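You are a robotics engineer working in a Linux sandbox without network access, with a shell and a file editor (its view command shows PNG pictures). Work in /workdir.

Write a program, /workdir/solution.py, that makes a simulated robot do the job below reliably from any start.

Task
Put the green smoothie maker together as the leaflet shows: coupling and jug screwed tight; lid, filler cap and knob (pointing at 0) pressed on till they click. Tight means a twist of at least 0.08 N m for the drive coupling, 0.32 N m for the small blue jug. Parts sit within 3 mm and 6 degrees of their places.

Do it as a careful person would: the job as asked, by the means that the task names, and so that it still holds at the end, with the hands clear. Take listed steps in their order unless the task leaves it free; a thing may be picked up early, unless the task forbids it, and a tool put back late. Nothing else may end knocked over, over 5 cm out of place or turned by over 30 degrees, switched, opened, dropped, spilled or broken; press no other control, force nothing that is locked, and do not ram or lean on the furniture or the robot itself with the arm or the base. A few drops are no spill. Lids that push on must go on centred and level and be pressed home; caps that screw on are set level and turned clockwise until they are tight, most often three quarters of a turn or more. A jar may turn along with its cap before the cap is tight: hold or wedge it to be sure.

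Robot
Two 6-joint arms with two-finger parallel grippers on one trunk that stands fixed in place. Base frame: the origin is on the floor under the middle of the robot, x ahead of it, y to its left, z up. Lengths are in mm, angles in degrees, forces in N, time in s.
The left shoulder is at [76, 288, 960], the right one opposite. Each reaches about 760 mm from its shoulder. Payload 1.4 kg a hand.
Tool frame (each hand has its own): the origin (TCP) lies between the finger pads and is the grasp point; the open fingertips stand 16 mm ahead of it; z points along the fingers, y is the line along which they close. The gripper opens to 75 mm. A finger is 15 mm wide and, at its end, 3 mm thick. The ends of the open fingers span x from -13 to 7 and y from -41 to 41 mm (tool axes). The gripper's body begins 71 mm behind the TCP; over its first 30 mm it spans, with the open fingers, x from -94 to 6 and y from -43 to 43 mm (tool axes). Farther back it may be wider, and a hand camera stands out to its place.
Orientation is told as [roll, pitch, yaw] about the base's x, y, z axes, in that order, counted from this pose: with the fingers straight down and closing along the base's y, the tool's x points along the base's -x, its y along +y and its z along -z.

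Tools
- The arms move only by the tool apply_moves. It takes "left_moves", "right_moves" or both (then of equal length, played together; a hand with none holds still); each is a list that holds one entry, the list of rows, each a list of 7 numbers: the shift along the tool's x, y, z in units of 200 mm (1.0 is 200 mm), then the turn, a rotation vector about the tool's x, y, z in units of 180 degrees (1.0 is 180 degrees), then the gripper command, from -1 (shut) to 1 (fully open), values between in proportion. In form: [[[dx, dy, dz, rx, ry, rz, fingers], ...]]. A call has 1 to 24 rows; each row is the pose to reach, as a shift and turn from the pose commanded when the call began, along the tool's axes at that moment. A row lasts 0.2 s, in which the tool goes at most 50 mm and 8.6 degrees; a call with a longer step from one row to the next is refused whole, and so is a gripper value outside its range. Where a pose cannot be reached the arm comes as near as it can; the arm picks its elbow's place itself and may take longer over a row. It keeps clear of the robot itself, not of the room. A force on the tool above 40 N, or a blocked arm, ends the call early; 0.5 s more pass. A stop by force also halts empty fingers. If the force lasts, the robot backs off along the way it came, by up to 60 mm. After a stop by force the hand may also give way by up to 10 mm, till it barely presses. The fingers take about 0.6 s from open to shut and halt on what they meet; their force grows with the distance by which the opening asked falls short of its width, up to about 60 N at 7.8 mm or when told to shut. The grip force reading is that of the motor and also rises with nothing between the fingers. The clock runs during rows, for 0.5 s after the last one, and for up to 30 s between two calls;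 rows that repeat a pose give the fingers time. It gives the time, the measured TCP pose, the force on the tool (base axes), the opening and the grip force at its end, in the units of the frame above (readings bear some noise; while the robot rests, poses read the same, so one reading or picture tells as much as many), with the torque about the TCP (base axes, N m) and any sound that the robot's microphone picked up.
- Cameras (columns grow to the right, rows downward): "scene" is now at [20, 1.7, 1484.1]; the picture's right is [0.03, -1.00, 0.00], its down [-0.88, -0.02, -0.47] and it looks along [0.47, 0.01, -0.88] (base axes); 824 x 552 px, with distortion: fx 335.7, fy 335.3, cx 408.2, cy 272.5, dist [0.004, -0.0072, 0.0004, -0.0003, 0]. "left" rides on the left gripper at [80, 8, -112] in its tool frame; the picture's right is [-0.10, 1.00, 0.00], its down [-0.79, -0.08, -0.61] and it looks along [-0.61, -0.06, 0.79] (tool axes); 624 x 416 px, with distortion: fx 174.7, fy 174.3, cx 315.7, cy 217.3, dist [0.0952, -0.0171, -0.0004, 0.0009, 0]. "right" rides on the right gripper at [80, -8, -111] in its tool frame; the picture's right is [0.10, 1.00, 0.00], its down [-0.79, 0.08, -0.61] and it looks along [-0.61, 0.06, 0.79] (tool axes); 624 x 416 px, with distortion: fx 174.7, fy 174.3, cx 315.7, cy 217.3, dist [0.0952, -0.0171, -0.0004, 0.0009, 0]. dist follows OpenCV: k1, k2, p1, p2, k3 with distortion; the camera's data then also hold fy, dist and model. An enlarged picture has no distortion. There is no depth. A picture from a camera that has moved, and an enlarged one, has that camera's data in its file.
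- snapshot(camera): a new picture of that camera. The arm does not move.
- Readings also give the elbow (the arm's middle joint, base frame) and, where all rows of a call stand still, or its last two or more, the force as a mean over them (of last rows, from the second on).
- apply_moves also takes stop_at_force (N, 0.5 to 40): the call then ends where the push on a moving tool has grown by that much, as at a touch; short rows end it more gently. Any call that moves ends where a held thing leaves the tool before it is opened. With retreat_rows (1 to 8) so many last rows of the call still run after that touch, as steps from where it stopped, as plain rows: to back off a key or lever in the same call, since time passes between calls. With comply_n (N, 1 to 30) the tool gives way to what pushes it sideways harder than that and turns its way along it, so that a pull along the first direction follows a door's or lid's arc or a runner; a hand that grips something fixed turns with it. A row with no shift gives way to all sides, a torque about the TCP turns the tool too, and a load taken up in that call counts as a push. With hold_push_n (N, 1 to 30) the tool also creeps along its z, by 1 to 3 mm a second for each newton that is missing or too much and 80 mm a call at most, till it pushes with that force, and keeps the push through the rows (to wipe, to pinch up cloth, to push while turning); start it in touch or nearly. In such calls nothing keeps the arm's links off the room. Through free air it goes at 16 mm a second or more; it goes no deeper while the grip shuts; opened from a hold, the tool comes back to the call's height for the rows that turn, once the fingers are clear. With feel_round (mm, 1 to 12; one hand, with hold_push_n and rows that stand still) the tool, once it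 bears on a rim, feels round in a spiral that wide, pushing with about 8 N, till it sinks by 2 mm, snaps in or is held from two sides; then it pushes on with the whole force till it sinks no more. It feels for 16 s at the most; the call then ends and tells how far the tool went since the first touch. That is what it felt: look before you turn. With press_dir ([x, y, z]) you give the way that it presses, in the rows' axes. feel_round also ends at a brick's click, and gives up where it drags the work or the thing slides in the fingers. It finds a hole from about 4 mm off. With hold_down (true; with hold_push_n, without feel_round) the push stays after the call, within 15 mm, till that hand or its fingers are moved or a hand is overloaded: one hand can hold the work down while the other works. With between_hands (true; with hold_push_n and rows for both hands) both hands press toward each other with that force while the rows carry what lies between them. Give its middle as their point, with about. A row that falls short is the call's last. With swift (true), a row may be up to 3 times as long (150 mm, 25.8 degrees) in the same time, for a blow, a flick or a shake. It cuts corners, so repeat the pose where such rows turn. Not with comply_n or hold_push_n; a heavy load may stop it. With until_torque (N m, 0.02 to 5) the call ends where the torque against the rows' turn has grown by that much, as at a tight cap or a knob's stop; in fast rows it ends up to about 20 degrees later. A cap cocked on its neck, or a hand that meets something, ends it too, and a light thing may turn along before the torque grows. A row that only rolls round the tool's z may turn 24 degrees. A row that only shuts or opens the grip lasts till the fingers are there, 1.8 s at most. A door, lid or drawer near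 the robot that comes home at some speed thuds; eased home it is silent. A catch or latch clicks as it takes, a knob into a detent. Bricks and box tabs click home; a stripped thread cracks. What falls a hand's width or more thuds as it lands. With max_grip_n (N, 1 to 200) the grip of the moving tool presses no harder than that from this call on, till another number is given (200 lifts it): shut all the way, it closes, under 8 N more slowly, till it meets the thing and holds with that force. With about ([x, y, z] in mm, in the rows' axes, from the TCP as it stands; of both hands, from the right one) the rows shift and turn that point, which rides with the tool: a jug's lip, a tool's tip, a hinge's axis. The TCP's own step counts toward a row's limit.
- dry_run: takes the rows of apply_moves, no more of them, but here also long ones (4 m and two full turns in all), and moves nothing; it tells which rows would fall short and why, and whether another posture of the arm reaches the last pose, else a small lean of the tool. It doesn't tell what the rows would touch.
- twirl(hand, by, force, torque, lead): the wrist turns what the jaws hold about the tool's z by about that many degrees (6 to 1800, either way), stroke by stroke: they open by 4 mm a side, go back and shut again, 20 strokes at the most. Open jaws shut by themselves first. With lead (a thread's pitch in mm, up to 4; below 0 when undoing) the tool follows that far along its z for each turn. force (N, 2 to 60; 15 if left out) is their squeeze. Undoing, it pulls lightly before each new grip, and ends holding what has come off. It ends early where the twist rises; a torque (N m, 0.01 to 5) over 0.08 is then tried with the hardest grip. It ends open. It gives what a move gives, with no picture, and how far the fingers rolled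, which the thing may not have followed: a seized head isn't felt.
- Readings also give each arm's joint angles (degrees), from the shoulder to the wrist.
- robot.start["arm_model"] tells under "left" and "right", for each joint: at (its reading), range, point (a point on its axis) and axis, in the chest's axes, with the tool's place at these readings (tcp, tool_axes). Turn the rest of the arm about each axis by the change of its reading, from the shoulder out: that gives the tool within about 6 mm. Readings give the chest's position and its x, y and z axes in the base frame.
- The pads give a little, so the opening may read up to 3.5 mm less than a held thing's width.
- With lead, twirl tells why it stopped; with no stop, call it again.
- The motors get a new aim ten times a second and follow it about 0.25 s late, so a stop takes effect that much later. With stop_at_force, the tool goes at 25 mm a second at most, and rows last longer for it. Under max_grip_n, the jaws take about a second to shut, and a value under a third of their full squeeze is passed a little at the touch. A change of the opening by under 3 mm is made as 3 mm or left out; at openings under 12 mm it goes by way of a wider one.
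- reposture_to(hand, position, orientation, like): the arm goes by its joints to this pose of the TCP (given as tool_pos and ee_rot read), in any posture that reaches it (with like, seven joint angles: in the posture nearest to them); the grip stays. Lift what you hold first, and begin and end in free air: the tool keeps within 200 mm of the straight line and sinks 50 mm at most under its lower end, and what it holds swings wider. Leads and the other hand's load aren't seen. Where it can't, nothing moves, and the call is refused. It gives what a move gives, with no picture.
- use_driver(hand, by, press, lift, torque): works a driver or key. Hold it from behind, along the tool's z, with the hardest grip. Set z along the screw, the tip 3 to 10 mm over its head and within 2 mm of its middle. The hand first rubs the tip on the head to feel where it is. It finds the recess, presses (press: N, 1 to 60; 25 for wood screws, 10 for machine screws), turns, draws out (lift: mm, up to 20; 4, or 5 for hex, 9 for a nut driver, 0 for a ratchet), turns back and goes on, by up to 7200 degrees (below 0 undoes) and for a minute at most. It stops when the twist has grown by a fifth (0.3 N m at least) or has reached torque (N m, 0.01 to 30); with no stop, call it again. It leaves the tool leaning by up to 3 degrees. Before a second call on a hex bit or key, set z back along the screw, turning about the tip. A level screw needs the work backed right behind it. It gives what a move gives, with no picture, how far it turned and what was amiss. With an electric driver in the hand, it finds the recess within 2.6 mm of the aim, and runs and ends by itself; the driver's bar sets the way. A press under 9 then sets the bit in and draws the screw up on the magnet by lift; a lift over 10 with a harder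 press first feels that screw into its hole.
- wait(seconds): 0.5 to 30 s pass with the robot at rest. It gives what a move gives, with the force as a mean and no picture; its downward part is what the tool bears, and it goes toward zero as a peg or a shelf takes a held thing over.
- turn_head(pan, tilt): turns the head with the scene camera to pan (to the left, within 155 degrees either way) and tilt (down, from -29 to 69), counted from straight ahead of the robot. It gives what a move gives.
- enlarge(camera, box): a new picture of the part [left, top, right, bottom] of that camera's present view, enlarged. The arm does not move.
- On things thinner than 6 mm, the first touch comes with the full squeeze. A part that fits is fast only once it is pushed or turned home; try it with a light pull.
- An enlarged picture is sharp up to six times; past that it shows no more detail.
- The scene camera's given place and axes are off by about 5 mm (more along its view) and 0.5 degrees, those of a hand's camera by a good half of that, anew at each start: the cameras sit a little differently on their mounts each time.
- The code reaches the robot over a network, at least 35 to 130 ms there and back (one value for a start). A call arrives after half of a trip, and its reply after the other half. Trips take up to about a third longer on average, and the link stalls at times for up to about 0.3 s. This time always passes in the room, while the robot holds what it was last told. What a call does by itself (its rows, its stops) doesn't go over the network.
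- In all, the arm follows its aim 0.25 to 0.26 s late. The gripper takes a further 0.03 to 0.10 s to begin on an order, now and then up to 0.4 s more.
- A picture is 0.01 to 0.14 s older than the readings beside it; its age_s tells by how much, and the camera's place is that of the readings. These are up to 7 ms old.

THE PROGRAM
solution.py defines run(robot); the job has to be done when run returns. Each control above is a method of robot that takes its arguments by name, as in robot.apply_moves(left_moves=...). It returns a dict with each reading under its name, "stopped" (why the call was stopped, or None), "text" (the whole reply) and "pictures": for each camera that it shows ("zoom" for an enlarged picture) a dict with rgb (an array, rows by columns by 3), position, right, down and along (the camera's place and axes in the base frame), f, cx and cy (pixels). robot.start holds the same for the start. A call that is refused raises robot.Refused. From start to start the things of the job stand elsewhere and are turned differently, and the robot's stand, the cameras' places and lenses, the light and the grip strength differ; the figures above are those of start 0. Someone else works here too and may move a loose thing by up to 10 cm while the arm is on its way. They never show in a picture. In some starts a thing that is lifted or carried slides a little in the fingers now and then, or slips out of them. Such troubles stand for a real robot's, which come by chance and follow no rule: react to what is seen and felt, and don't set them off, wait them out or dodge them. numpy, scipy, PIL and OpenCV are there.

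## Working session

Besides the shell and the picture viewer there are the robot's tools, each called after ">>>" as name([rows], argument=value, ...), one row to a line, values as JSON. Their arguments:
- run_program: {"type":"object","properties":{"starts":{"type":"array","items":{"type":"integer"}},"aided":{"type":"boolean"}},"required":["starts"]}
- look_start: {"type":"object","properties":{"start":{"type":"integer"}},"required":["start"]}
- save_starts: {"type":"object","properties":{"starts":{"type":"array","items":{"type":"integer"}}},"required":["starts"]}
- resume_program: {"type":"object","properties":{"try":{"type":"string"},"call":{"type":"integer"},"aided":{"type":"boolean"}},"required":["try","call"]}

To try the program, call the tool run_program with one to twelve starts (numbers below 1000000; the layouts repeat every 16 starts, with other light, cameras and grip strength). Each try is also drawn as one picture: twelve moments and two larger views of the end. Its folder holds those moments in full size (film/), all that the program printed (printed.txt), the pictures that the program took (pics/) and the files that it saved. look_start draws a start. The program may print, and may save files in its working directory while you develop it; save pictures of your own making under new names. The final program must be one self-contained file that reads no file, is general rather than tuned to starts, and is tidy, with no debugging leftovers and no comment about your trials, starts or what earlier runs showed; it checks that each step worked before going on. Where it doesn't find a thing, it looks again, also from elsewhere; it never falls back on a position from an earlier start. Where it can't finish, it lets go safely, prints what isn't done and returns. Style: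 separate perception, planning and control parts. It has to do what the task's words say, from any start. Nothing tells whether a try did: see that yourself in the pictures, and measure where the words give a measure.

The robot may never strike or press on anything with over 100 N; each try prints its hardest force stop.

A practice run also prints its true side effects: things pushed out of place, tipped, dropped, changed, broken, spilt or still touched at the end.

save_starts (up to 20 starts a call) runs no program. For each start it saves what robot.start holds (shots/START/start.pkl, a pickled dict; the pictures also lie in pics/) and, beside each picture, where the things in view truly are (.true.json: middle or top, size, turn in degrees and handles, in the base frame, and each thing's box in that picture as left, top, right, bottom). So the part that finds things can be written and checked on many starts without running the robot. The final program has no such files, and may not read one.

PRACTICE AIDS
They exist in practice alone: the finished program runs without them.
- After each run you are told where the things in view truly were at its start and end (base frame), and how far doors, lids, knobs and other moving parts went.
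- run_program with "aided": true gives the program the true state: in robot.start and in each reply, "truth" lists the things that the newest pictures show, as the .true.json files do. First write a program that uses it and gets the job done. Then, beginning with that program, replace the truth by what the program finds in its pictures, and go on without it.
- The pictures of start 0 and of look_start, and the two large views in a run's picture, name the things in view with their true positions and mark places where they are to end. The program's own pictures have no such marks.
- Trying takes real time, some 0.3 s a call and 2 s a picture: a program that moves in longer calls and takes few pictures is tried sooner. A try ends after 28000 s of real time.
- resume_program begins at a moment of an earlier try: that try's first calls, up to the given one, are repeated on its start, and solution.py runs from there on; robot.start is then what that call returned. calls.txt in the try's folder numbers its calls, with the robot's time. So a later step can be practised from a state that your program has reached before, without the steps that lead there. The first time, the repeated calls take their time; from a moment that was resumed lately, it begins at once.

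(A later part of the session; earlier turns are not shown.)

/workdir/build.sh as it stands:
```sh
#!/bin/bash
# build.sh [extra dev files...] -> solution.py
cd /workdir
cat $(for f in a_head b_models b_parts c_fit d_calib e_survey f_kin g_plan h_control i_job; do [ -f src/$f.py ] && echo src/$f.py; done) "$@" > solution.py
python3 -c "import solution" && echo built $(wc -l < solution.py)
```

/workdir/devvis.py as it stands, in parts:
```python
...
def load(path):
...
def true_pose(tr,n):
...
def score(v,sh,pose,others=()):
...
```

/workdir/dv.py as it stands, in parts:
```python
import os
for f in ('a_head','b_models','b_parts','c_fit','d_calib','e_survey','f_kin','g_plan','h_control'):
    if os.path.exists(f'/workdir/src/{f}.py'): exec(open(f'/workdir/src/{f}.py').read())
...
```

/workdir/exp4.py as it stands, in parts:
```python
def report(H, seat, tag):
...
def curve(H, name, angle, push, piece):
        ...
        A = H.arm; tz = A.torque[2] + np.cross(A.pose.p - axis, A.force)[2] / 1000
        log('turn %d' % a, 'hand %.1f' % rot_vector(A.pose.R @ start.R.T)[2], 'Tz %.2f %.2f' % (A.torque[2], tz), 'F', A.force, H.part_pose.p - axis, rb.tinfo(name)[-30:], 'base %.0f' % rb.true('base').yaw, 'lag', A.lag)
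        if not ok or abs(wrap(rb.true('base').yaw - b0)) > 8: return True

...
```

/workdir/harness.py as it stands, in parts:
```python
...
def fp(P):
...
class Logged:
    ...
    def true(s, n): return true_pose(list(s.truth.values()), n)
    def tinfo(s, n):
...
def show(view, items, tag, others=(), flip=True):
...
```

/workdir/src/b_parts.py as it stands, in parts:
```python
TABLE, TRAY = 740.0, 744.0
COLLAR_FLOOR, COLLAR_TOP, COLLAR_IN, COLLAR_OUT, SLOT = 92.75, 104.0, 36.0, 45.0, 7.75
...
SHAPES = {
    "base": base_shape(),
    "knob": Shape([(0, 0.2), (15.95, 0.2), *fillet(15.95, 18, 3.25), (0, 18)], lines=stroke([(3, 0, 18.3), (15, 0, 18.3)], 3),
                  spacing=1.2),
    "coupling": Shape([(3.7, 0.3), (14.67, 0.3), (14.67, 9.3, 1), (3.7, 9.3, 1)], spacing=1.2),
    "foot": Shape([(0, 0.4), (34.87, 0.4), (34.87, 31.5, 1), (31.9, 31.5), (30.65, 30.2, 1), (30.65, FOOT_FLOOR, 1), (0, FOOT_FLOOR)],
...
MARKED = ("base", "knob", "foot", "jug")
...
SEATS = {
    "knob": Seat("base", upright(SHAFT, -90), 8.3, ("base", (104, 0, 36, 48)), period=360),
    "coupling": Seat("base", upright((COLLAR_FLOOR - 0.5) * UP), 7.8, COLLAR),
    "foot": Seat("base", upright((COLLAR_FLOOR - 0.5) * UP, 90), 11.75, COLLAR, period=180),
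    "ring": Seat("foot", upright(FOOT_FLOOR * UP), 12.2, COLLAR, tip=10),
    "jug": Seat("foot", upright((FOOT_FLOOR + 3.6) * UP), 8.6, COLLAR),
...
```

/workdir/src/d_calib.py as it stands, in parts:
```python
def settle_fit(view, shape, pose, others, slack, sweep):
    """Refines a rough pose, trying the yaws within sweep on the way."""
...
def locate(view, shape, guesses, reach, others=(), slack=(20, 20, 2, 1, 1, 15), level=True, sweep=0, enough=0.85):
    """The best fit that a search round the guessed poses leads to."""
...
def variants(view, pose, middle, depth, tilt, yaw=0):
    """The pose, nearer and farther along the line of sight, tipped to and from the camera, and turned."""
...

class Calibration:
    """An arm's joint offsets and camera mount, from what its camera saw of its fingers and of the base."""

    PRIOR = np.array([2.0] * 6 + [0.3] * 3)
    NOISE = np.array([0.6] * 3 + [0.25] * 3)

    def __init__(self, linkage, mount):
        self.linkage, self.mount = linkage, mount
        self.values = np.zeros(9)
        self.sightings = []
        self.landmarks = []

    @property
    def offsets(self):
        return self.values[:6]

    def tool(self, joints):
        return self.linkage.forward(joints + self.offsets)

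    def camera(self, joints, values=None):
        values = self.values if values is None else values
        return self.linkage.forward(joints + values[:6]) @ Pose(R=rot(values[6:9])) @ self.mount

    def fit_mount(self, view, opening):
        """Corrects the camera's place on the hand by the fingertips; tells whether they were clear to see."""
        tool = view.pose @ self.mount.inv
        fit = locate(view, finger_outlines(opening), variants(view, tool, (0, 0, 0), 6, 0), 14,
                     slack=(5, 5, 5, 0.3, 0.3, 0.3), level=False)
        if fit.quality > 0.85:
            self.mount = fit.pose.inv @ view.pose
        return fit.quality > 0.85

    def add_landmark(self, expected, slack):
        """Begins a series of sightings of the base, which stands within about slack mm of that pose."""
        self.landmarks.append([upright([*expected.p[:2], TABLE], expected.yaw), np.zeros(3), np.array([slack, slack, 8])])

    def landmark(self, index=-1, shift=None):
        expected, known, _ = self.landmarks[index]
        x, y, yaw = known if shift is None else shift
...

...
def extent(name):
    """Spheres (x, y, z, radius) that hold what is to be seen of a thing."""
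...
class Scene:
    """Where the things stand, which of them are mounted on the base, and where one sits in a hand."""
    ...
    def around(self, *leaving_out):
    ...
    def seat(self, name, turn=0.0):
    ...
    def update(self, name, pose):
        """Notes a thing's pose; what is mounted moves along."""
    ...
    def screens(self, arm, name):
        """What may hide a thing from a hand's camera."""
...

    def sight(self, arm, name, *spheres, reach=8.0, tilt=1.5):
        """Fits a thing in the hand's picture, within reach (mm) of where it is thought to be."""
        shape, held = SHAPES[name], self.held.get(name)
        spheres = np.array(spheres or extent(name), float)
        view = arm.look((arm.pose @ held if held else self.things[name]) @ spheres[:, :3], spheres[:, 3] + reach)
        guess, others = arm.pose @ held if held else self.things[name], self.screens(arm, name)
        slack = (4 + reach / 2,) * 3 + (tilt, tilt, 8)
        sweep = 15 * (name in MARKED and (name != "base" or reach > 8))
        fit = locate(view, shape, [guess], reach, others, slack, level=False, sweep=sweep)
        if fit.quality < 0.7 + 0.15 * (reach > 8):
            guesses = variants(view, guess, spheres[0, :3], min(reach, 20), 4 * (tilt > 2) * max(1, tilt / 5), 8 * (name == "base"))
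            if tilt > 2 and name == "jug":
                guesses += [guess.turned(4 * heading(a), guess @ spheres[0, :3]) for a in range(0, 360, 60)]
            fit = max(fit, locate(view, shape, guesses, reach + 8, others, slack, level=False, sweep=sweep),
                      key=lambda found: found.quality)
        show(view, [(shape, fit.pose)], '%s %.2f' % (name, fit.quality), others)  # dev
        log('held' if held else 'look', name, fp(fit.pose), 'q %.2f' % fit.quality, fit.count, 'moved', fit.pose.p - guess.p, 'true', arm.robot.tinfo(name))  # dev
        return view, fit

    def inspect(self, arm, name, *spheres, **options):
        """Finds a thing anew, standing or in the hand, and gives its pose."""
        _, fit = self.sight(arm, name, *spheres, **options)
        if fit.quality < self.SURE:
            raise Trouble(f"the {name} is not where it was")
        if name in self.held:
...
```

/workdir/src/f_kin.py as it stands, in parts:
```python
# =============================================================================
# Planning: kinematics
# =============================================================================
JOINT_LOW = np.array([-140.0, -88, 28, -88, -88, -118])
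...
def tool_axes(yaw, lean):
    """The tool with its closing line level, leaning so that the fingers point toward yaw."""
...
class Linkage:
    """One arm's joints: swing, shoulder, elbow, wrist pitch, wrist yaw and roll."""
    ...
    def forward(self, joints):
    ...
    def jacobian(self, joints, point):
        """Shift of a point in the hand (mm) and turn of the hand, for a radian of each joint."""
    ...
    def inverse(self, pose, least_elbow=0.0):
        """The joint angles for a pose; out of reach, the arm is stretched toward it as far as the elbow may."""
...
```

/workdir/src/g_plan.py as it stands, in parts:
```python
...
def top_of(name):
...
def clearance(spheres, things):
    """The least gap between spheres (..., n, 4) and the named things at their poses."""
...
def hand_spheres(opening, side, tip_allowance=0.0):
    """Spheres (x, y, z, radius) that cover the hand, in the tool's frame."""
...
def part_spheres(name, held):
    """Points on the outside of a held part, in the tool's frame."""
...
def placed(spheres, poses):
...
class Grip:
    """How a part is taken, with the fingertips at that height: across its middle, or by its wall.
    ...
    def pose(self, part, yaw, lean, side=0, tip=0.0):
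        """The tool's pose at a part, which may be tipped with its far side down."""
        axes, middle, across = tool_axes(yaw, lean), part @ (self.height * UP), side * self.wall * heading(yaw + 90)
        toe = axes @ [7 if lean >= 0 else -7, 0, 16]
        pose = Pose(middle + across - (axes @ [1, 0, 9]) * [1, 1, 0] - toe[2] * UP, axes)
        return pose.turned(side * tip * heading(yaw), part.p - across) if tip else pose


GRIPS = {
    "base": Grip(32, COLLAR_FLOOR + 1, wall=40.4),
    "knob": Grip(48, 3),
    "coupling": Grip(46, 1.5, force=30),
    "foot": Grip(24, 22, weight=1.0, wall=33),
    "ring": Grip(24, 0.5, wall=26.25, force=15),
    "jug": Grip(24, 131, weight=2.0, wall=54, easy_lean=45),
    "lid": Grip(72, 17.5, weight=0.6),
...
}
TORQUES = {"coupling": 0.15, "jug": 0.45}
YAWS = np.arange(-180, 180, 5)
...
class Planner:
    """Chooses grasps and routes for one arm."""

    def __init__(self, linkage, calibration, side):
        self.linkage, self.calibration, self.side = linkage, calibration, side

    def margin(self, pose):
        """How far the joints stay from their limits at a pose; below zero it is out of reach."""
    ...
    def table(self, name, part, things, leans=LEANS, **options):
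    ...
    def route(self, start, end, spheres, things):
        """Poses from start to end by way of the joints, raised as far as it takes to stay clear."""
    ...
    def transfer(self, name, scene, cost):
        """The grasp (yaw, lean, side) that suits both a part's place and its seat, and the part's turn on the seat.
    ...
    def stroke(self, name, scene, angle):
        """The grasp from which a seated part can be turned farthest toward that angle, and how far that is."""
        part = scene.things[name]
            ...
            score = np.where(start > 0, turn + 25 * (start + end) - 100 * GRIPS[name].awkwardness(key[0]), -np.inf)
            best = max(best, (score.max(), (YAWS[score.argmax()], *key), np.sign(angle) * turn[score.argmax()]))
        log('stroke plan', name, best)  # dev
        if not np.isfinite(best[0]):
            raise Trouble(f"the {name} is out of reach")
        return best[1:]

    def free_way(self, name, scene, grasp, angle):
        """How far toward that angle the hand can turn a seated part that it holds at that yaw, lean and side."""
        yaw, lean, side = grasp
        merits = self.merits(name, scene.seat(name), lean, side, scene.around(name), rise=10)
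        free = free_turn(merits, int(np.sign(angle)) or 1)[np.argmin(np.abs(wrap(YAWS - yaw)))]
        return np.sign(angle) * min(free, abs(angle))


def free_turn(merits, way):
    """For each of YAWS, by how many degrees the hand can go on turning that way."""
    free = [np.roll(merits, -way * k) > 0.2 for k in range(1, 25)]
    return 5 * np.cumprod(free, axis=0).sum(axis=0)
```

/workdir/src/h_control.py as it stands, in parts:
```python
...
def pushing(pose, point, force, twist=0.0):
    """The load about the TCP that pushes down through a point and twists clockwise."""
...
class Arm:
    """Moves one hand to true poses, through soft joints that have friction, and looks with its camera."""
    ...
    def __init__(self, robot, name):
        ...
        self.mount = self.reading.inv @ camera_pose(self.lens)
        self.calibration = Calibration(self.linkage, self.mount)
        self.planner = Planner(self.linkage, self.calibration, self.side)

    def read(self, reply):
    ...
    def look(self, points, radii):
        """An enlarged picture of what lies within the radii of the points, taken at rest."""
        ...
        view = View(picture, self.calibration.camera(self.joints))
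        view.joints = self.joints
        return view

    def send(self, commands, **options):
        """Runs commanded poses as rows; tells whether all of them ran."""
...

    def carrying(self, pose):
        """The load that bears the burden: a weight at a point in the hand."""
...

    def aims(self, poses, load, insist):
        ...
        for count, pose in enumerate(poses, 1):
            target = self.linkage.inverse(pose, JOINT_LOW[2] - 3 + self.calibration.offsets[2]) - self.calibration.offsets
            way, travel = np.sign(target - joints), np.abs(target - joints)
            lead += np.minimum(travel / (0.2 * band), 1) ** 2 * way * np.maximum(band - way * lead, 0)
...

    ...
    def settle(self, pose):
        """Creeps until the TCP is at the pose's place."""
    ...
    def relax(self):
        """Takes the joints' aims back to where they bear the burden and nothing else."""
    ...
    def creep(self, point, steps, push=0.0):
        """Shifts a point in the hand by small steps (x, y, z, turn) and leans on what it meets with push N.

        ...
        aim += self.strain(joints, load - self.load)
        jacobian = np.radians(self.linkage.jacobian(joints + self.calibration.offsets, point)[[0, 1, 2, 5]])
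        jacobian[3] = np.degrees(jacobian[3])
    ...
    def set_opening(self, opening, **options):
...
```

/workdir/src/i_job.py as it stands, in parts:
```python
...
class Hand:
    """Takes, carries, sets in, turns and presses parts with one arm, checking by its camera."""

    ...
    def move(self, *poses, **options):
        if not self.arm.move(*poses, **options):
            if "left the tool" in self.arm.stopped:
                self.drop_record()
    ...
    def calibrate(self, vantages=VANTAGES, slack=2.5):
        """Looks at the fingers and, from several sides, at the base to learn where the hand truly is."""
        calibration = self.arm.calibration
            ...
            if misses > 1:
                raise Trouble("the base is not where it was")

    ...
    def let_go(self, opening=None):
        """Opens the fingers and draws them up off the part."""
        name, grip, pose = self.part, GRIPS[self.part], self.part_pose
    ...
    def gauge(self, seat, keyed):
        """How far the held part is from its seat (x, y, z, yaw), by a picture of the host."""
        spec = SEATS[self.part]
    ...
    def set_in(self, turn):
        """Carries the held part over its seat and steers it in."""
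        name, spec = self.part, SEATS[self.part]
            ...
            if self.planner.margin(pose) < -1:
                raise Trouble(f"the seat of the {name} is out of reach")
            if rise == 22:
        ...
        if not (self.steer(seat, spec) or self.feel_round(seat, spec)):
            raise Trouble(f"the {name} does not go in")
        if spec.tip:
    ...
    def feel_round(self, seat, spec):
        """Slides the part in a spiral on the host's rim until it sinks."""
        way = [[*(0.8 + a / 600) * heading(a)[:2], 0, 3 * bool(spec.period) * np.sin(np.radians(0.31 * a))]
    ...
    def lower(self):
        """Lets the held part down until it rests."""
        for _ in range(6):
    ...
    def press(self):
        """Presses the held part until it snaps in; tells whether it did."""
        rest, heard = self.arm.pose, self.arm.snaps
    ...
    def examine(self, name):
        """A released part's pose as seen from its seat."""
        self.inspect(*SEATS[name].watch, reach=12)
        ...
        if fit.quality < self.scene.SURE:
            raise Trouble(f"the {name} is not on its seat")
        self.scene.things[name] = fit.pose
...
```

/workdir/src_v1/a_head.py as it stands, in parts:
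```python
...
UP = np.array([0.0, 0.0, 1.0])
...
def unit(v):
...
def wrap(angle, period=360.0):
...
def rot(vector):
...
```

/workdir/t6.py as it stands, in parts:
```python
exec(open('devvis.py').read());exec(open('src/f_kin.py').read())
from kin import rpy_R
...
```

```bash
cd /workdir; cp -r src src_v2; python3 - <<'E'
import re
def sub(path, old, new, count=1):
    s=open(path).read(); assert old in s, (path, old[:60]); open(path,'w').write(s.replace(old,new,count))
# ---- kinematics move in front of perception
sub('src/f_kin.py','# Planning: kinematics','# Geometry of the arms')
sub('build.sh','a_head b_models b_parts c_fit d_calib e_survey f_kin g_plan h_control i_job','a_head f_kin b_models b_parts c_fit d_calib e_survey g_plan h_control i_hand j_job')
sub('dv.py',"('a_head','b_models','b_parts','c_fit','d_calib','e_survey','f_kin','g_plan','h_control')","('a_head','f_kin','b_models','b_parts','c_fit','d_calib','e_survey','g_plan','h_control')")
# ---- calibration
p='src/d_calib.py'; s=open(p).read()
a=s.index('class Calibration:'); b=s.index('    def fit_mount')
s=s[:a]+'''class Calibration:
    """An arm's joint offsets and camera mount, from what its camera saw of its fingers and of the base.

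    The values are six joint offsets, a turn of the mount and a rise of the whole arm.
    """

    PRIOR = np.array([1.5] * 3 + [3.0] * 3 + [0.3] * 3 + [2.0])
    LANDMARK_PRIOR = np.array([25.0, 25.0, 8.0])
    NOISE = np.array([0.6] * 3 + [0.25] * 3)

    def __init__(self, side, mount):
        self.side, self.mount = side, mount
        self.values = np.zeros(10)
        self.linkage = Linkage(side)
        self.middle = self.linkage.inverse(Pose([420, 260 * side, 850], tool_axes(0, 0)))
        self.sightings = []
        self.landmarks = []

    @property
    def offsets(self):
        return self.values[:6]

    def _linkage(self, values):
        """The true linkage: in the middle of its reach the offsets turn the tool but hardly shift it."""
        linkage = Linkage(self.side)
        linkage.root += linkage.forward(self.middle).p - linkage.forward(self.middle + values[:6]).p + values[9] * UP
        return linkage

    def _camera(self, joints, linkage, values):
        return linkage.forward(joints + values[:6]) @ Pose(R=rot(values[6:9])) @ self.mount

    def tool(self, joints):
        return self.linkage.forward(joints + self.offsets)

    def camera(self, joints):
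        return self._camera(joints, self.linkage, self.values)

'''+s[b:]
a=s.index('    def add_landmark'); b=s.index('# =====', a)
s=s[:a]+'''    def add_landmark(self, expected):
        """Begins a series of sightings of the base, which stands near that pose."""
        self.landmarks.append([upright([*expected.p[:2], TABLE], expected.yaw), np.zeros(3)])

    def landmark(self, index=-1, shift=None):
        expected, known = self.landmarks[index]
        x, y, yaw = known if shift is None else shift
        return upright(expected.p + [x, y, 0], expected.yaw + yaw)

    def note(self, view, fit):
        """Adds a sighting of the last landmark; the one that then fits worst is dropped if it is far off."""
        spread = np.linalg.inv(fit.information + 1e-4 * np.eye(6)) + np.diag(self.NOISE ** 2)
        self.sightings.append((len(self.landmarks) - 1, view.joints, view.pose.inv @ fit.pose,
                               np.linalg.inv(np.linalg.cholesky(spread))))
        misfits = self._solve()
        if len(misfits) > 2 and misfits.max() > 4.5:
            del self.sightings[misfits.argmax()]
            self._solve()

    def _solve(self):
        def residuals(values):
            shifts, linkage = values[10:].reshape(-1, 3), self._linkage(values)
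            parts = [values[:10] / self.PRIOR, (shifts / self.LANDMARK_PRIOR).ravel()]
            for index, joints, seen, whiten in self.sightings:
                pose, place = self._camera(joints, linkage, values) @ seen, self.landmark(index, shifts[index])
                misfit = whiten @ np.concatenate([pose.p - place.p, rot_vector(pose.R @ place.R.T)])
                parts.append(misfit / (1 + misfit @ misfit / 9) ** 0.25)
            return np.concatenate(parts)

        start = np.concatenate([self.values] + [shift for _, shift in self.landmarks])
        result = least_squares(residuals, start, ftol=1e-4)
        self.values = result.x[:10]
        self.linkage = self._linkage(self.values)
        for landmark, shift in zip(self.landmarks, result.x[10:].reshape(-1, 3)):
            landmark[1] = shift
        misfits = np.linalg.norm(result.fun[len(start):].reshape(-1, 6), axis=1)
        log('cal', self.values, fp(self.landmark()), misfits)  # dev
        return misfits


'''+s[b:]
a=s.index('    def sight('); b=s.index('    def inspect(')
s=s[:a]+'''    def sight(self, arm, name, *spheres, reach=8.0, tilt=1.5):
        """Fits a thing in the hand's picture, within reach (mm) and tilt of where it is thought to be."""
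        shape, held = SHAPES[name], self.held.get(name)
        spheres = np.array(spheres or extent(name), float)
        view = arm.look((arm.pose @ held if held else self.things[name]) @ spheres[:, :3], spheres[:, 3] + reach)
        guess, others = arm.pose @ held if held else self.things[name], self.screens(arm, name)
        slack = (4 + reach / 2,) * 3 + (tilt, tilt, 8)
        sweep = 15 * (name in MARKED and (name != "base" or reach > 22))

        def merit(fit):
            return fit.quality - 0.08 * np.linalg.norm((fit.pose.p - guess.p) * [1, 1, 2]) / max(reach, 10)

        guesses = variants(view, guess, spheres[0, :3], min(reach, 20), 4 * (tilt > 2) * max(1, tilt / 5), 8 * (sweep > 0))
        if tilt > 2 and name == "jug":
            guesses += [guess.turned(4 * heading(a), guess @ spheres[0, :3]) for a in range(0, 360, 60)]
        fit = settle_fit(view, shape, guess, others, slack, sweep)
        for tries, span, level in (([guess], reach, not held and tilt < 5), (guesses, reach + 8, False)):
            if merit(fit) < (0.83 if reach > 8 or tries is not guesses else 0.7):
                fit = max(fit, locate(view, shape, tries, span, others, slack, level, sweep), key=merit)
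        show(view, [(shape, fit.pose)], '%s %.2f' % (name, fit.quality), others)  # dev
        log('held' if held else 'look', name, fp(fit.pose), 'q %.2f' % fit.quality, fit.count, 'moved', fit.pose.p - guess.p, 'true', arm.robot.tinfo(name))  # dev
        return view, fit

'''+s[b:]
open(p,'w').write(s)
# ---- planner and arm use the calibrated linkage for true poses
sub('src/g_plan.py','''    def __init__(self, linkage, calibration, side):
        self.linkage, self.calibration, self.side = linkage, calibration, side
''','''    def __init__(self, calibration):
        self.calibration, self.side = calibration, calibration.side

    @property
    def linkage(self):
        return self.calibration.linkage
''')
sub('src/h_control.py','''Calibration(self.linkage, self.mount)
        self.planner = Planner(self.linkage, self.calibration, self.side)''','''Calibration(self.side, self.mount)''')
sub('src/h_control.py','''            target = self.linkage.inverse(pose, JOINT_LOW[2] - 3 + self.calibration.offsets[2]) - self.calibration.offsets
''','''            target = self.calibration.linkage.inverse(pose, JOINT_LOW[2] - 3 + offsets[2]) - offsets
''')
sub('src/h_control.py','''        joints = self.joints
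        band =''','''        joints, offsets = self.joints, self.calibration.offsets
        band =''')
sub('src/h_control.py','np.radians(self.linkage.jacobian(joints + self.calibration.offsets, point)','np.radians(self.calibration.linkage.jacobian(joints + self.calibration.offsets, point)')
E
git mv 2>/dev/null; mv src/i_job.py src/i_hand.py
cat > t28.py <<'E'
from dv import *
import json,glob,time
log=lambda *a:None
def layout(s):
    tr={}
    for f in glob.glob(f'shots/{s}/pics/*.true.json'):
        for t in json.load(open(f))['things']: tr[t['name']]=t
    tr=list(tr.values()); S=Scene()
    for n in SHAPES:
        P=true_pose(tr,n)
        if P is not None: S.things[n]=P
    return S,tr
if __name__=='__main__':
  np.set_printoptions(precision=2,suppress=True,linewidth=200)
  S,tr=layout(15); print({k:v.p for k,v in S.things.items()})
  for n in ('knob','coupling','foot','ring'): S.things[n]=S.seat(n); S.mounted.append(n)
  P=Planner(Calibration(-1,Pose()))
  a=P.table('jug',S.things['jug'],S.around()); b=P.table('jug',S.seat('jug'),S.around('jug'),rise=25)
  for k in a:
    if k[0]>=40: print(k,'%.2f %.2f'%(a[k].max(),b[k].max()), YAWS[a[k]>0][[0,-1]] if (a[k]>0).any() else '', YAWS[b[k]>0][[0,-1]] if (b[k]>0).any() else '')
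  for lean in (50,60,70,80):
    for side in (-1,1):
      for yaw in (-10,10,30):
        p=GRIPS['jug'].pose(S.things['jug'],yaw,lean,side); print(lean,side,yaw,P.linkage.inverse(p).round(0), '%.0f'%clearance(placed(hand_spheres(24,-1,9),[p]),S.around())[0])
E
python3 t28.py
```

```text
{'table': array([0., 0., 0.]), 'mounting plate': array([0., 0., 0.]), 'base': array([448.43, -12.72, 740.  ]), 'knob': array([231., 175., 744.]), 'coupling': array([285., 115., 744.]), 'foot': array([290., 300., 744.]), 'ring': array([352., 182., 752.]), 'jug': array([ 755.58, -181.68,  744.  ]), 'lid': array([ 625., -121.,  744.])}
(np.int64(40), -1) -1.00 1.30  [-35  80]
(np.int64(40), 1) -1.00 1.30  [ -5 110]
(np.int64(45), -1) -1.00 1.27  [-35  85]
(np.int64(45), 1) -1.00 1.27  [-10 110]
(np.int64(50), -1) -1.00 1.25  [-35  90]
(np.int64(50), 1) -1.00 1.25  [-15 110]
(np.int64(55), -1) -1.00 1.23  [-35  90]
(np.int64(55), 1) -1.00 1.23  [-20 110]
(np.int64(60), -1) -1.00 1.20  [-35  95]
(np.int64(60), 1) -1.00 1.20  [-20 110]
(np.int64(65), -1) -1.00 1.17  [-35 100]
(np.int64(65), 1) -1.00 1.17  [-25 110]
(np.int64(70), -1) -1.00 1.15  [-35 100]
(np.int64(70), 1) -1.00 1.15  [-25 110]
50 -1 -10 [  8.  77.  14.  41. -14.  12.] 5
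50 -1 10 [ 4. 77. 14. 39.  4. -4.] 5
50 -1 30 [  2.  78.  14.  42.  21. -19.] 4
50 1 -10 [ 18.  78.  14.  42. -21.  19.] 5
50 1 10 [15. 77. 14. 39. -4.  3.] 5
50 1 30 [ 11.  77.  14.  41.  14. -12.] 5
60 -1 -10 [  9.  62.  50.  10. -16.  10.] 2
60 -1 10 [ 4. 67. 40. 13.  5. -3.] 2
60 -1 30 [  1.  80.  14.  30.  25. -16.] 2
60 1 -10 [ 19.  80.  14.  29. -24.  15.] 2
60 1 10 [15. 67. 41. 13. -4.  2.] 2
60 1 30 [ 10.  62.  50.  10.  17. -10.] 2
70 -1 -10 [ 10.  57.  67. -14. -18.   7.] 1
70 -1 10 [  4.  61.  61. -12.   6.  -2.] 1
70 -1 30 [ -0.  74.  34.   5.  28. -11.] 1
70 1 -10 [ 19.  73.  36.   4. -28.  11.] 1
70 1 10 [ 15.  60.  62. -12.  -5.   2.] 1
70 1 30 [ 10.  57.  67. -14.  19.  -7.] 1
80 -1 -10 [ 10.  58.  77. -34. -20.   4.] 1
80 -1 10 [  4.  60.  72. -32.   6.  -1.] 1
80 -1 30 [ -1.  70.  52. -20.  31.  -6.] 1
80 1 -10 [ 20.  69.  53. -21. -30.   6.] 1
80 1 10 [ 15.  60.  72. -33.  -5.   1.] 1
80 1 30 [  9.  58.  77. -34.  21.  -4.] 1
```

```bash
cd /workdir; cat > t29.py <<'E'
from t28 import *
np.set_printoptions(precision=2,suppress=True,linewidth=200)
for op in (24,34,44):
  GRIPS['jug'].opening=op
  for s in (15,0,3):
    S,tr=layout(s)
    for n in ('knob','coupling','foot','ring'): S.things[n]=S.seat(n); S.mounted.append(n)
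    P=Planner(Calibration(-1,Pose()))
    a=P.table('jug',S.things['jug'],S.around(),np.arange(45,80,5))
    print(op,s,{(int(k[0]),k[1]):(round(float(v.max()),2),int(YAWS[v.argmax()])) for k,v in a.items() if v.max()>0})
E
python3 t29.py
```

```text
24 15 {}
24 0 {(50, -1): (0.77, 0), (50, 1): (0.77, 20)}
24 3 {(50, -1): (0.7, -10), (50, 1): (0.7, 35)}
34 15 {(60, -1): (0.74, -10), (60, 1): (0.74, 30)}
34 0 {(50, -1): (1.02, 0), (50, 1): (1.02, 20), (55, -1): (0.9, 10), (55, 1): (0.9, 10), (60, -1): (0.75, 10), (60, 1): (0.75, 10)}
34 3 {(50, -1): (0.96, -10), (50, 1): (0.96, 35), (55, -1): (0.9, 10), (55, 1): (0.9, 10), (60, -1): (0.75, 10), (60, 1): (0.75, 10)}
44 15 {(60, -1): (0.77, -10), (60, 1): (0.77, 30)}
44 0 {(50, -1): (1.25, 0), (50, 1): (1.25, 20), (55, -1): (1.08, 10), (55, 1): (1.08, 10), (60, -1): (0.78, 10), (60, 1): (0.78, 10)}
44 3 {(50, -1): (1.09, -10), (50, 1): (1.09, 35), (55, -1): (1.08, 10), (55, 1): (1.08, 10), (60, -1): (0.78, 10), (60, 1): (0.78, 10)}
```

```bash
cd /workdir; python3 - <<'E'
def sub(path, old, new, count=1):
    s=open(path).read(); assert old in s, (path, old[:60]); open(path,'w').write(s.replace(old,new,count))
p='src/g_plan.py'
sub(p,'''        """The tool's pose at a part, which may be tipped with its far side down."""
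        axes, middle, across = tool_axes(yaw, lean), part @ (self.height * UP), side * self.wall * heading(yaw + 90)
        toe = axes @ [7 if lean >= 0 else -7, 0, 16]
        pose = Pose(middle + across - (axes @ [1, 0, 9]) * [1, 1, 0] - toe[2] * UP, axes)
        return pose.turned(side * tip * heading(yaw), part.p - across) if tip else pose
''','''        """The tool's pose at a part, which may lie askew or is to be tipped with its far side down."""
        height = self.height + 0.2 * max(0, lean - 50)
        axes, across = tool_axes(yaw, lean), side * self.wall * heading(yaw + 90)
        toe = axes @ [7 if lean >= 0 else -7, 0, 16]
        pose = Pose(part @ (height * UP) + across - (axes @ [1, 0, 9]) * [1, 1, 0] - toe[2] * UP, axes)
        if part.tilt > 4.5:
            pose = pose.turned(rot_vector(rot_between(UP, part.R[:, 2])), part @ (height * UP))
        return pose.turned(side * tip * heading(yaw), part.p - across) if tip else pose
''')
sub(p,'Grip(24, 131, weight=2.0','Grip(40, 131, weight=2.0')
sub(p,'TORQUES = {"coupling": 0.15, "jug": 0.45}','TORQUES = {"coupling": 0.2, "jug": 0.55}')
E
cat > src/i_hand.py <<'E'


# =============================================================================
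# Control: what a hand does with the things
# =============================================================================


class Hand:
    """Takes, carries, sets in, turns and presses parts with one arm, checking by its camera."""

    VANTAGES = ((0, 35, 70, 95), (0, 15, 120, 110), (40, 30, 40, 75), (-40, 30, 40, 75), (0, 55, 0, 80))

    def __init__(self, robot, name, scene):
        self.arm, self.scene = Arm(robot, name), scene
        self.planner = Planner(self.arm.calibration)
        self.mount_known = self.calibrated = False
        self.part = self.home = self.grasp = None

    def inspect(self, name, *spheres, **options):
        return self.scene.inspect(self.arm, name, *spheres, **options)

    def move(self, *poses, **options):
        if not self.arm.move(*poses, **options):
            if "left the tool" in self.arm.stopped:
                self.forget_part()
            raise Trouble(self.arm.stopped.split(";")[0])

    def forget_part(self):
        if self.part:
            self.scene.things[self.part] = self.scene.things[self.part] if self.seated else self.part_pose
            del self.scene.held[self.part]
        self.part = None
        self.arm.bear_weight()

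    @property
    def part_pose(self):
        return self.arm.pose @ self.scene.held[self.part]

    @property
    def seated(self):
        return self.part in self.scene.mounted and self.part != "base"

    def travel(self, pose):
        spheres = hand_spheres(max(self.arm.opening, self.arm.width), self.arm.side)
        if self.part:
            spheres = np.vstack([spheres, part_spheres(self.part, self.scene.held[self.part])])
        self.move(*self.planner.route(self.arm.pose, pose, spheres, self.scene.around()), pose)

    def park(self):
        pose = Pose([230, 430 * self.arm.side, 1000], tool_axes(0, 0))
        if self.arm.pose.gap(pose)[0] > 30:
            self.travel(pose)

    def calibrate(self, vantages=VANTAGES):
        """Looks at the fingers and, from several sides, at the base to learn where the hand truly is."""
        calibration = self.arm.calibration
        calibration.add_landmark(self.scene.things["base"])
        self.arm.opening, hits, misses = 75, 0, 0
        for vantage in vantages:
            pose = self.planner.vantage(self.scene.things["base"] @ (COLLAR_TOP * UP), *vantage, self.scene.around())
            if pose is None:
                continue
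            self.travel(pose)
            if not self.mount_known:
                self.mount_known = calibration.fit_mount(self.arm.look(self.arm.pose.p, 48), self.arm.width)
            rough = len(calibration.sightings) < 2
            view, fit = self.scene.sight(self.arm, "base", reach=40 if rough else 16 if hits else 25, tilt=5 if rough else 3)
            if fit.quality > 0.75:
                calibration.note(view, fit)
                self.scene.update("base", calibration.landmark())
            hits, misses = hits + (fit.quality > 0.75), misses + (fit.quality <= 0.75)
            if misses > 1:
                break
        self.calibrated = len(calibration.sightings) > 2
        if misses > 1 or not (hits and self.calibrated):
            raise Trouble("the base is not where it was")

    # ---- taking and letting go ----

    def approach(self, name, grasp):
        """Brings the open hand over a thing and looks; tells whether it lies as it was thought to."""
        grip, expected = GRIPS[name], self.scene.things[name]
        self.arm.opening = grip.opening
        pose = grip.pose(expected, *grasp).raised(top_of(name) - grip.height + 10)
        if name in self.scene.mounted and name != "base":
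            self.travel(pose)
            found = self.inspect(name, reach=14)
        else:
            self.travel(pose.raised(4) @ Pose((0, 0, -18)))
            found = self.inspect(name, reach=25, tilt=max(2.0, expected.tilt))
        return expected.gap(found)[0] < 12 and (name not in MARKED or abs(wrap(expected.yaw - found.yaw)) < 6)

    def grip(self, name, grasp):
        """Lowers the open fingers round a thing that they are over and shuts them."""
        grip, tilt = GRIPS[name], 1.5 + (self.scene.things[name].tilt > 3) * 2.5
        hover = grip.pose(self.scene.things[name], *grasp).raised(top_of(name) - grip.height + 6)
        if hover.gap(self.arm.pose)[0] > 8:
            self.move(hover)
            self.inspect(name, tilt=tilt)
        pose = grip.pose(self.scene.things[name], *grasp)
        if self.planner.margin(pose) < -1:
            raise Trouble(f"the {name} is out of reach")
        self.move(pose.raised(3), step=7)
        self.arm.settle(pose)
        log('reach', name, self.arm.pose.p - pose.p)  # dev
        self.arm.set_opening(0, max_grip_n=grip.force)
        self.part, self.grasp, self.home = name, grasp, self.scene.things[name]
        self.scene.held[name] = self.arm.pose.inv @ self.home
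        self.home = self.inspect(name, tilt=2 * tilt)
        self.scene.update(name, self.home)

    def take(self, name, cost):
        """Lifts a loose part in a grasp that suits its seat; gives the turn that it is to have there."""
        for _ in range(3):
            grasp, turn = self.planner.transfer(name, self.scene, cost)
            if self.approach(name, grasp):
                break
        self.grip(name, grasp)
        self.arm.bear_weight(self.scene.held[name] @ (top_of(name) / 2 * UP), GRIPS[name].weight)
        want = self.arm.pose.raised(25)  # dev
        self.move(self.arm.pose.raised(25), step=10)
        log('sag', name, self.arm.pose.p - want.p)  # dev
        self.check_hold()
        return turn

    def check_hold(self):
        """Finds where the part sits in the fingers; it may have slid in them or out of them."""
        for reach, tilt in ((8, 3), (16, 10)):
            _, fit = self.scene.sight(self.arm, self.part, reach=reach, tilt=tilt)
            if fit.quality >= self.scene.SURE:
                self.scene.held[self.part] = self.arm.pose.inv @ fit.pose
                return
        raise Trouble(f"the {self.part} has slipped")

    def seize(self, name, angle):
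        """Grips a part on its seat so that it can be turned toward that angle."""
        grasp = self.planner.stroke(name, self.scene, angle)
        self.approach(name, grasp)
        self.grip(name, grasp)

    def let_go(self, opening=None):
        """Opens the fingers and draws them up off the part."""
        name, grip = self.part, GRIPS[self.part]
        self.scene.things[name] = upright(self.scene.things[name].p, self.part_pose.yaw)
        self.forget_part()
        self.arm.relax()
        self.arm.set_opening(opening or grip.opening)
        self.move(self.arm.pose.raised(top_of(name) - grip.height + 12), step=10)

    def put_back(self):
        """Frees the hand: a loose part goes back to where it came from, one that has caught on its seat stays."""
        if self.part and self.part not in self.scene.mounted:
            start = self.arm.pose
            self.move(start.raised(16), step=5)
            if self.arm.pose.p[2] - start.p[2] < 7 and self.planner.margin(start.raised(16)) > 0:
                self.move(start, step=5)
                self.scene.things[self.part] = self.part_pose
                self.scene.mounted.append(self.part)
            else:
                pose = self.home @ self.scene.held[self.part].inv
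                self.travel(pose.raised(20))
                self.move(pose.raised(3), step=6)
                self.lower()
        if self.part:
            self.let_go()

    def pull(self, target):
        """Slides the base over the table by its collar, or by the foot that stands in the collar."""
        name = "foot" if "foot" in self.scene.mounted else "base"
        for _ in range(3):
            grasp = self.planner.drag(name, self.scene, target)
            if self.approach(name, grasp):
                break
        self.grip(name, grasp)
        start, way = self.arm.pose, (target - self.scene.things["base"].p) * [1, 1, 0]
        self.move(start.shifted(way), load=[*9 * unit(way), 0, 0, 0], step=10)
        self.scene.update("base", upright(self.scene.things["base"].p + (self.part_pose.p - self.home.p) * [1, 1, 0],
                                          self.scene.things["base"].yaw + wrap(self.part_pose.yaw - self.home.yaw)))
        self.let_go()

    # ---- setting in ----

    def gauge(self, seat, keyed=False):
        """How far the held part is from its seat (x, y, z, yaw), by a picture of the host."""
        spec = SEATS[self.part]
        self.inspect(*spec.watch, reach=6)
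        seat, part = self.scene.things[spec.host] @ seat, self.part_pose
        report(self, seat, 'gauge')  # dev
        return np.append(part.p - seat.p, wrap(part.yaw - seat.yaw) * keyed)

    def set_in(self, turn):
        """Carries the held part over its seat and steers it in."""
        name, spec = self.part, SEATS[self.part]
        seat = spec.pose @ upright((0, 0, 0), turn)
        far = unit(self.scene.held[name].inv.p * [-1, -1, 0])
        if spec.tip:
            seat = seat @ Pose().turned(spec.tip * np.cross(UP, far), SHAPES[name].radius * far).shifted(-1.5 * far)

        def over(rise):
            return (self.scene.things[spec.host] @ seat).raised(spec.entry + rise) @ self.scene.held[name].inv

        clear = max(22.0, TABLE + COLLAR_TOP + 16 - self.scene.seat(name).p[2] - spec.entry)
        for rise in (clear, 22, 22):
            self.travel(over(rise))
            self.inspect(*spec.watch, reach=20)
            self.check_hold()
            if self.planner.margin(over(8)) < -1:
                raise Trouble(f"the seat of the {name} is out of reach")
            if self.arm.pose.gap(over(22))[0] < 12:
                break
        self.move(over(8), step=8)
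        if not (self.steer(seat, spec) or self.feel_round(seat, spec)):
            raise Trouble(f"the {name} does not go in")
        if spec.tip:
            down = self.gauge(seat)[2] - 3
            self.arm.creep(self.part_pose.p, [[*(self.part_pose.R @ far)[:2] * 1.2, -down / 2, 0]] * 2)
        else:
            self.lower()
        self.scene.things[name] = self.scene.seat(name, turn)
        self.scene.mounted.append(name)
        self.grasp = (bearing(self.arm.pose.R[:, 1]) - 90, *self.grasp[1:])

    def steer(self, seat, spec):
        """Lowers the part in small steps while keeping it over its seat; tells whether it went in."""
        for _ in range(12):
            off = self.gauge(seat, bool(spec.period))
            high, true = off[2] - spec.entry, np.linalg.norm(off[:2]) < 0.5 and abs(off[3]) < 0.7
            if high < -1.5:
                break
            down = high + 4 if true and high < 2.5 or high < 0.4 else max(0.0, 0.7 * (high - 1.2))
            self.arm.creep(self.part_pose.p, [[-off[0], -off[1], 0, -off[3]], [0, 0, -down / 2, 0], [0, 0, -down / 2, 0]])
            if down > high:
                break
        self.check_hold()
        return self.gauge(seat)[2] - spec.entry < -1.5

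    def feel_round(self, seat, spec):
        """Slides the part in a spiral on the host's rim until it sinks."""
        way = [[*(0.8 + a / 600) * heading(a)[:2], 0, 3 * bool(spec.period) * np.sin(np.radians(0.31 * a))]
               for a in np.arange(0, 73) * 36.0]
        steps = np.diff(np.vstack([np.zeros(4), way]), axis=0)
        for first in range(0, 72, 12):
            self.arm.creep(self.part_pose.p, steps[first:first + 12], 0.7)
            if self.gauge(seat)[2] - spec.entry < -1.5:
                return True
        return False

    def lower(self):
        """Lets the held part down until it rests."""
        for _ in range(6):
            before = self.arm.pose.p[2]
            self.arm.creep(self.part_pose.p, [[0, 0, -2, 0]] * 2)
            if before - self.arm.pose.p[2] < 1.5:
                break
        self.arm.bear_weight()

    # ---- fastening ----

    def leaning(self, pose, force):
        """The load that leans on the held part, through its axis as far as the grip allows."""
        axis = (pose @ self.scene.held[self.part]).p
        return pushing(pose, axis + (pose.p - axis) * (0.5 if GRIPS[self.part].wall else 0.0), force)

    def press(self):
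        """Presses the held part until it snaps in; tells whether it did."""
        heard, rest = self.arm.snaps, self.arm.pose
        for force in range(8, 50, 4):
            self.move(self.arm.pose.raised(-1), load=self.leaning(self.arm.pose, force))
            log('press', force, fp(self.part_pose), self.arm.robot.tinfo(self.part), self.arm.robot.tinfo('base'))  # dev
            if self.arm.snaps > heard or self.arm.force[2] > 34:
                break
        self.move(rest)
        return self.arm.snaps > heard

    def twist(self, angle):
        """Turns the held part on its seat as far toward that angle as the arm can; tells how far that is."""
        angle = self.planner.free_way(self.part, self.scene, self.grasp, angle)
        self.turn_about(self.arm.pose, self.part_pose.p, 0, angle, 1.0)
        return angle

    def turn_about(self, start, axis, begin, end, push):
        poses = [start.turned(a * UP, axis) for a in np.linspace(begin, end, int(abs(end - begin) / 3) + 2)[1:]]
        self.move(*poses, load=self.leaning(poses[-1], push))

    def resistance(self, axis):
        """The torque (N m) against a clockwise turn about an upright axis."""
        return self.arm.torque[2] + np.cross(self.arm.pose.p - axis, self.arm.force)[2] / 1000

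    def screw(self):
        """Turns the held part clockwise for one stroke; tells whether it has become tight."""
        start, axis, target = self.arm.pose, self.part_pose.p, TORQUES[self.part]
        stroke = -self.planner.free_way(self.part, self.scene, self.grasp, -120)
        turned = strained = torque = 0.0
        while turned < stroke:
            step = min(stroke - turned, 3.0 if torque > 0.55 * target else 5 + 10 * target)
            self.turn_about(start, axis, -turned, -turned - step, 2.0)
            turned, torque = turned + step, self.resistance(axis)
            if torque > target:
                self.arm.send([self.arm.command] * 3)
                torque = self.resistance(axis)
            strained = (strained + step) * (torque > 0.7 * target)
            log('turn %.0f' % turned, 'hand %.1f' % rot_vector(self.arm.pose.R @ start.R.T)[2], 'T %.2f' % torque, self.part_pose.p - axis, self.arm.robot.tinfo(self.part)[-30:], 'base %.0f' % self.arm.robot.true('base').yaw)  # dev
            if torque > target or strained > 24:
                return True
        return False

    def examine(self, name):
        """A released part's pose as seen from its seat."""
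        _, host = self.scene.sight(self.arm, *SEATS[name].watch, reach=10)
        if host.quality >= 0.75:
            self.scene.update(SEATS[name].watch[0], host.pose)
        _, fit = self.scene.sight(self.arm, name, reach=6, tilt=4)
        if fit.quality < self.scene.SURE:
            raise Trouble(f"the {name} is not on its seat")
        self.scene.things[name] = fit.pose
        found = self.scene.seat(name).inv @ fit.pose
        log('examine', name, fp(found), self.arm.robot.tinfo(name), self.arm.robot.tinfo('base'))  # dev
        return found
E
python3 - <<'E'
def sub(path, old, new, count=1):
    s=open(path).read(); assert old in s, (path, old[:60]); open(path,'w').write(s.replace(old,new,count))
p='/workdir/src/h_control.py'
sub(p,'''    def carrying(self, pose):''','''    def bear_weight(self, point=(0, 0, 0), weight=0.0):
        self.burden = (point, weight)

    def carrying(self, pose):''')
p='/workdir/src/g_plan.py'
sub(p,'''        """The grasp from which a seated part can be turned farthest toward that angle, and how far that is."""''','''        """The grasp from which a seated part can be turned farthest toward that angle."""''')
sub(p,'''            best = max(best, (score.max(), (YAWS[score.argmax()], *key), np.sign(angle) * turn[score.argmax()]))''','''            best = max(best, (score.max(), (YAWS[score.argmax()], *key)))''')
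sub(p,'''            raise Trouble(f"the {name} is out of reach")
        return best[1:]
''','''            raise Trouble(f"the {name} is out of reach")
        return best[1]

    def drag(self, name, scene, target):
        """The grasp on the collar or the foot by which the base can be slid to the target."""
        base, part = scene.things["base"], scene.things[name]
        way = (target - base.p) * [1, 1, 0]
        there = {other: pose.shifted(way * (other in scene.mounted)) for other, pose in scene.around().items()}
        starts, ends = self.table(name, part, scene.around()), self.table(name, part.shifted(way), there)
        off_slot = (np.abs(wrap(YAWS - base.yaw, 180)) > 27) | (name != "base")
        scores = {key: np.minimum(starts[key], ends[key]) * off_slot for key in starts}
        key = max(scores, key=lambda key: scores[key].max())
        if scores[key].max() <= 0:
            raise Trouble("the base is out of reach")
        return (YAWS[scores[key].argmax()], *key)
''')
E
```

```text
(no output)
```

```bash
cd /workdir; python3 - <<'E'
import glob,cv2,numpy as np
seen={}
for f in sorted(glob.glob('runs/01[1-8]_*/pics/00[3-9]_scene.png')+glob.glob('runs/006*/pics/004_scene.png')):
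    s=int(f.split('start')[1].split('/')[0]); seen.setdefault(s%16,f)
print(sorted(seen))
ims=[]
for k in sorted(seen):
    im=cv2.imread(seen[k])[70:420,150:680].copy(); cv2.putText(im,str(k),(5,20),0,.7,(0,255,255),2); ims.append(im)
while len(ims)%4: ims.append(ims[0]*0)
m=np.vstack([np.hstack(ims[i:i+4]) for i in range(0,len(ims),4)]); cv2.imwrite('/tmp/m.png',cv2.resize(m,None,fx=.9,fy=.9,interpolation=cv2.INTER_AREA))
E
```

```text
[0, 2, 3, 4, 5, 6, 7, 8, 9, 10, 11, 12, 13, 14, 15]
```

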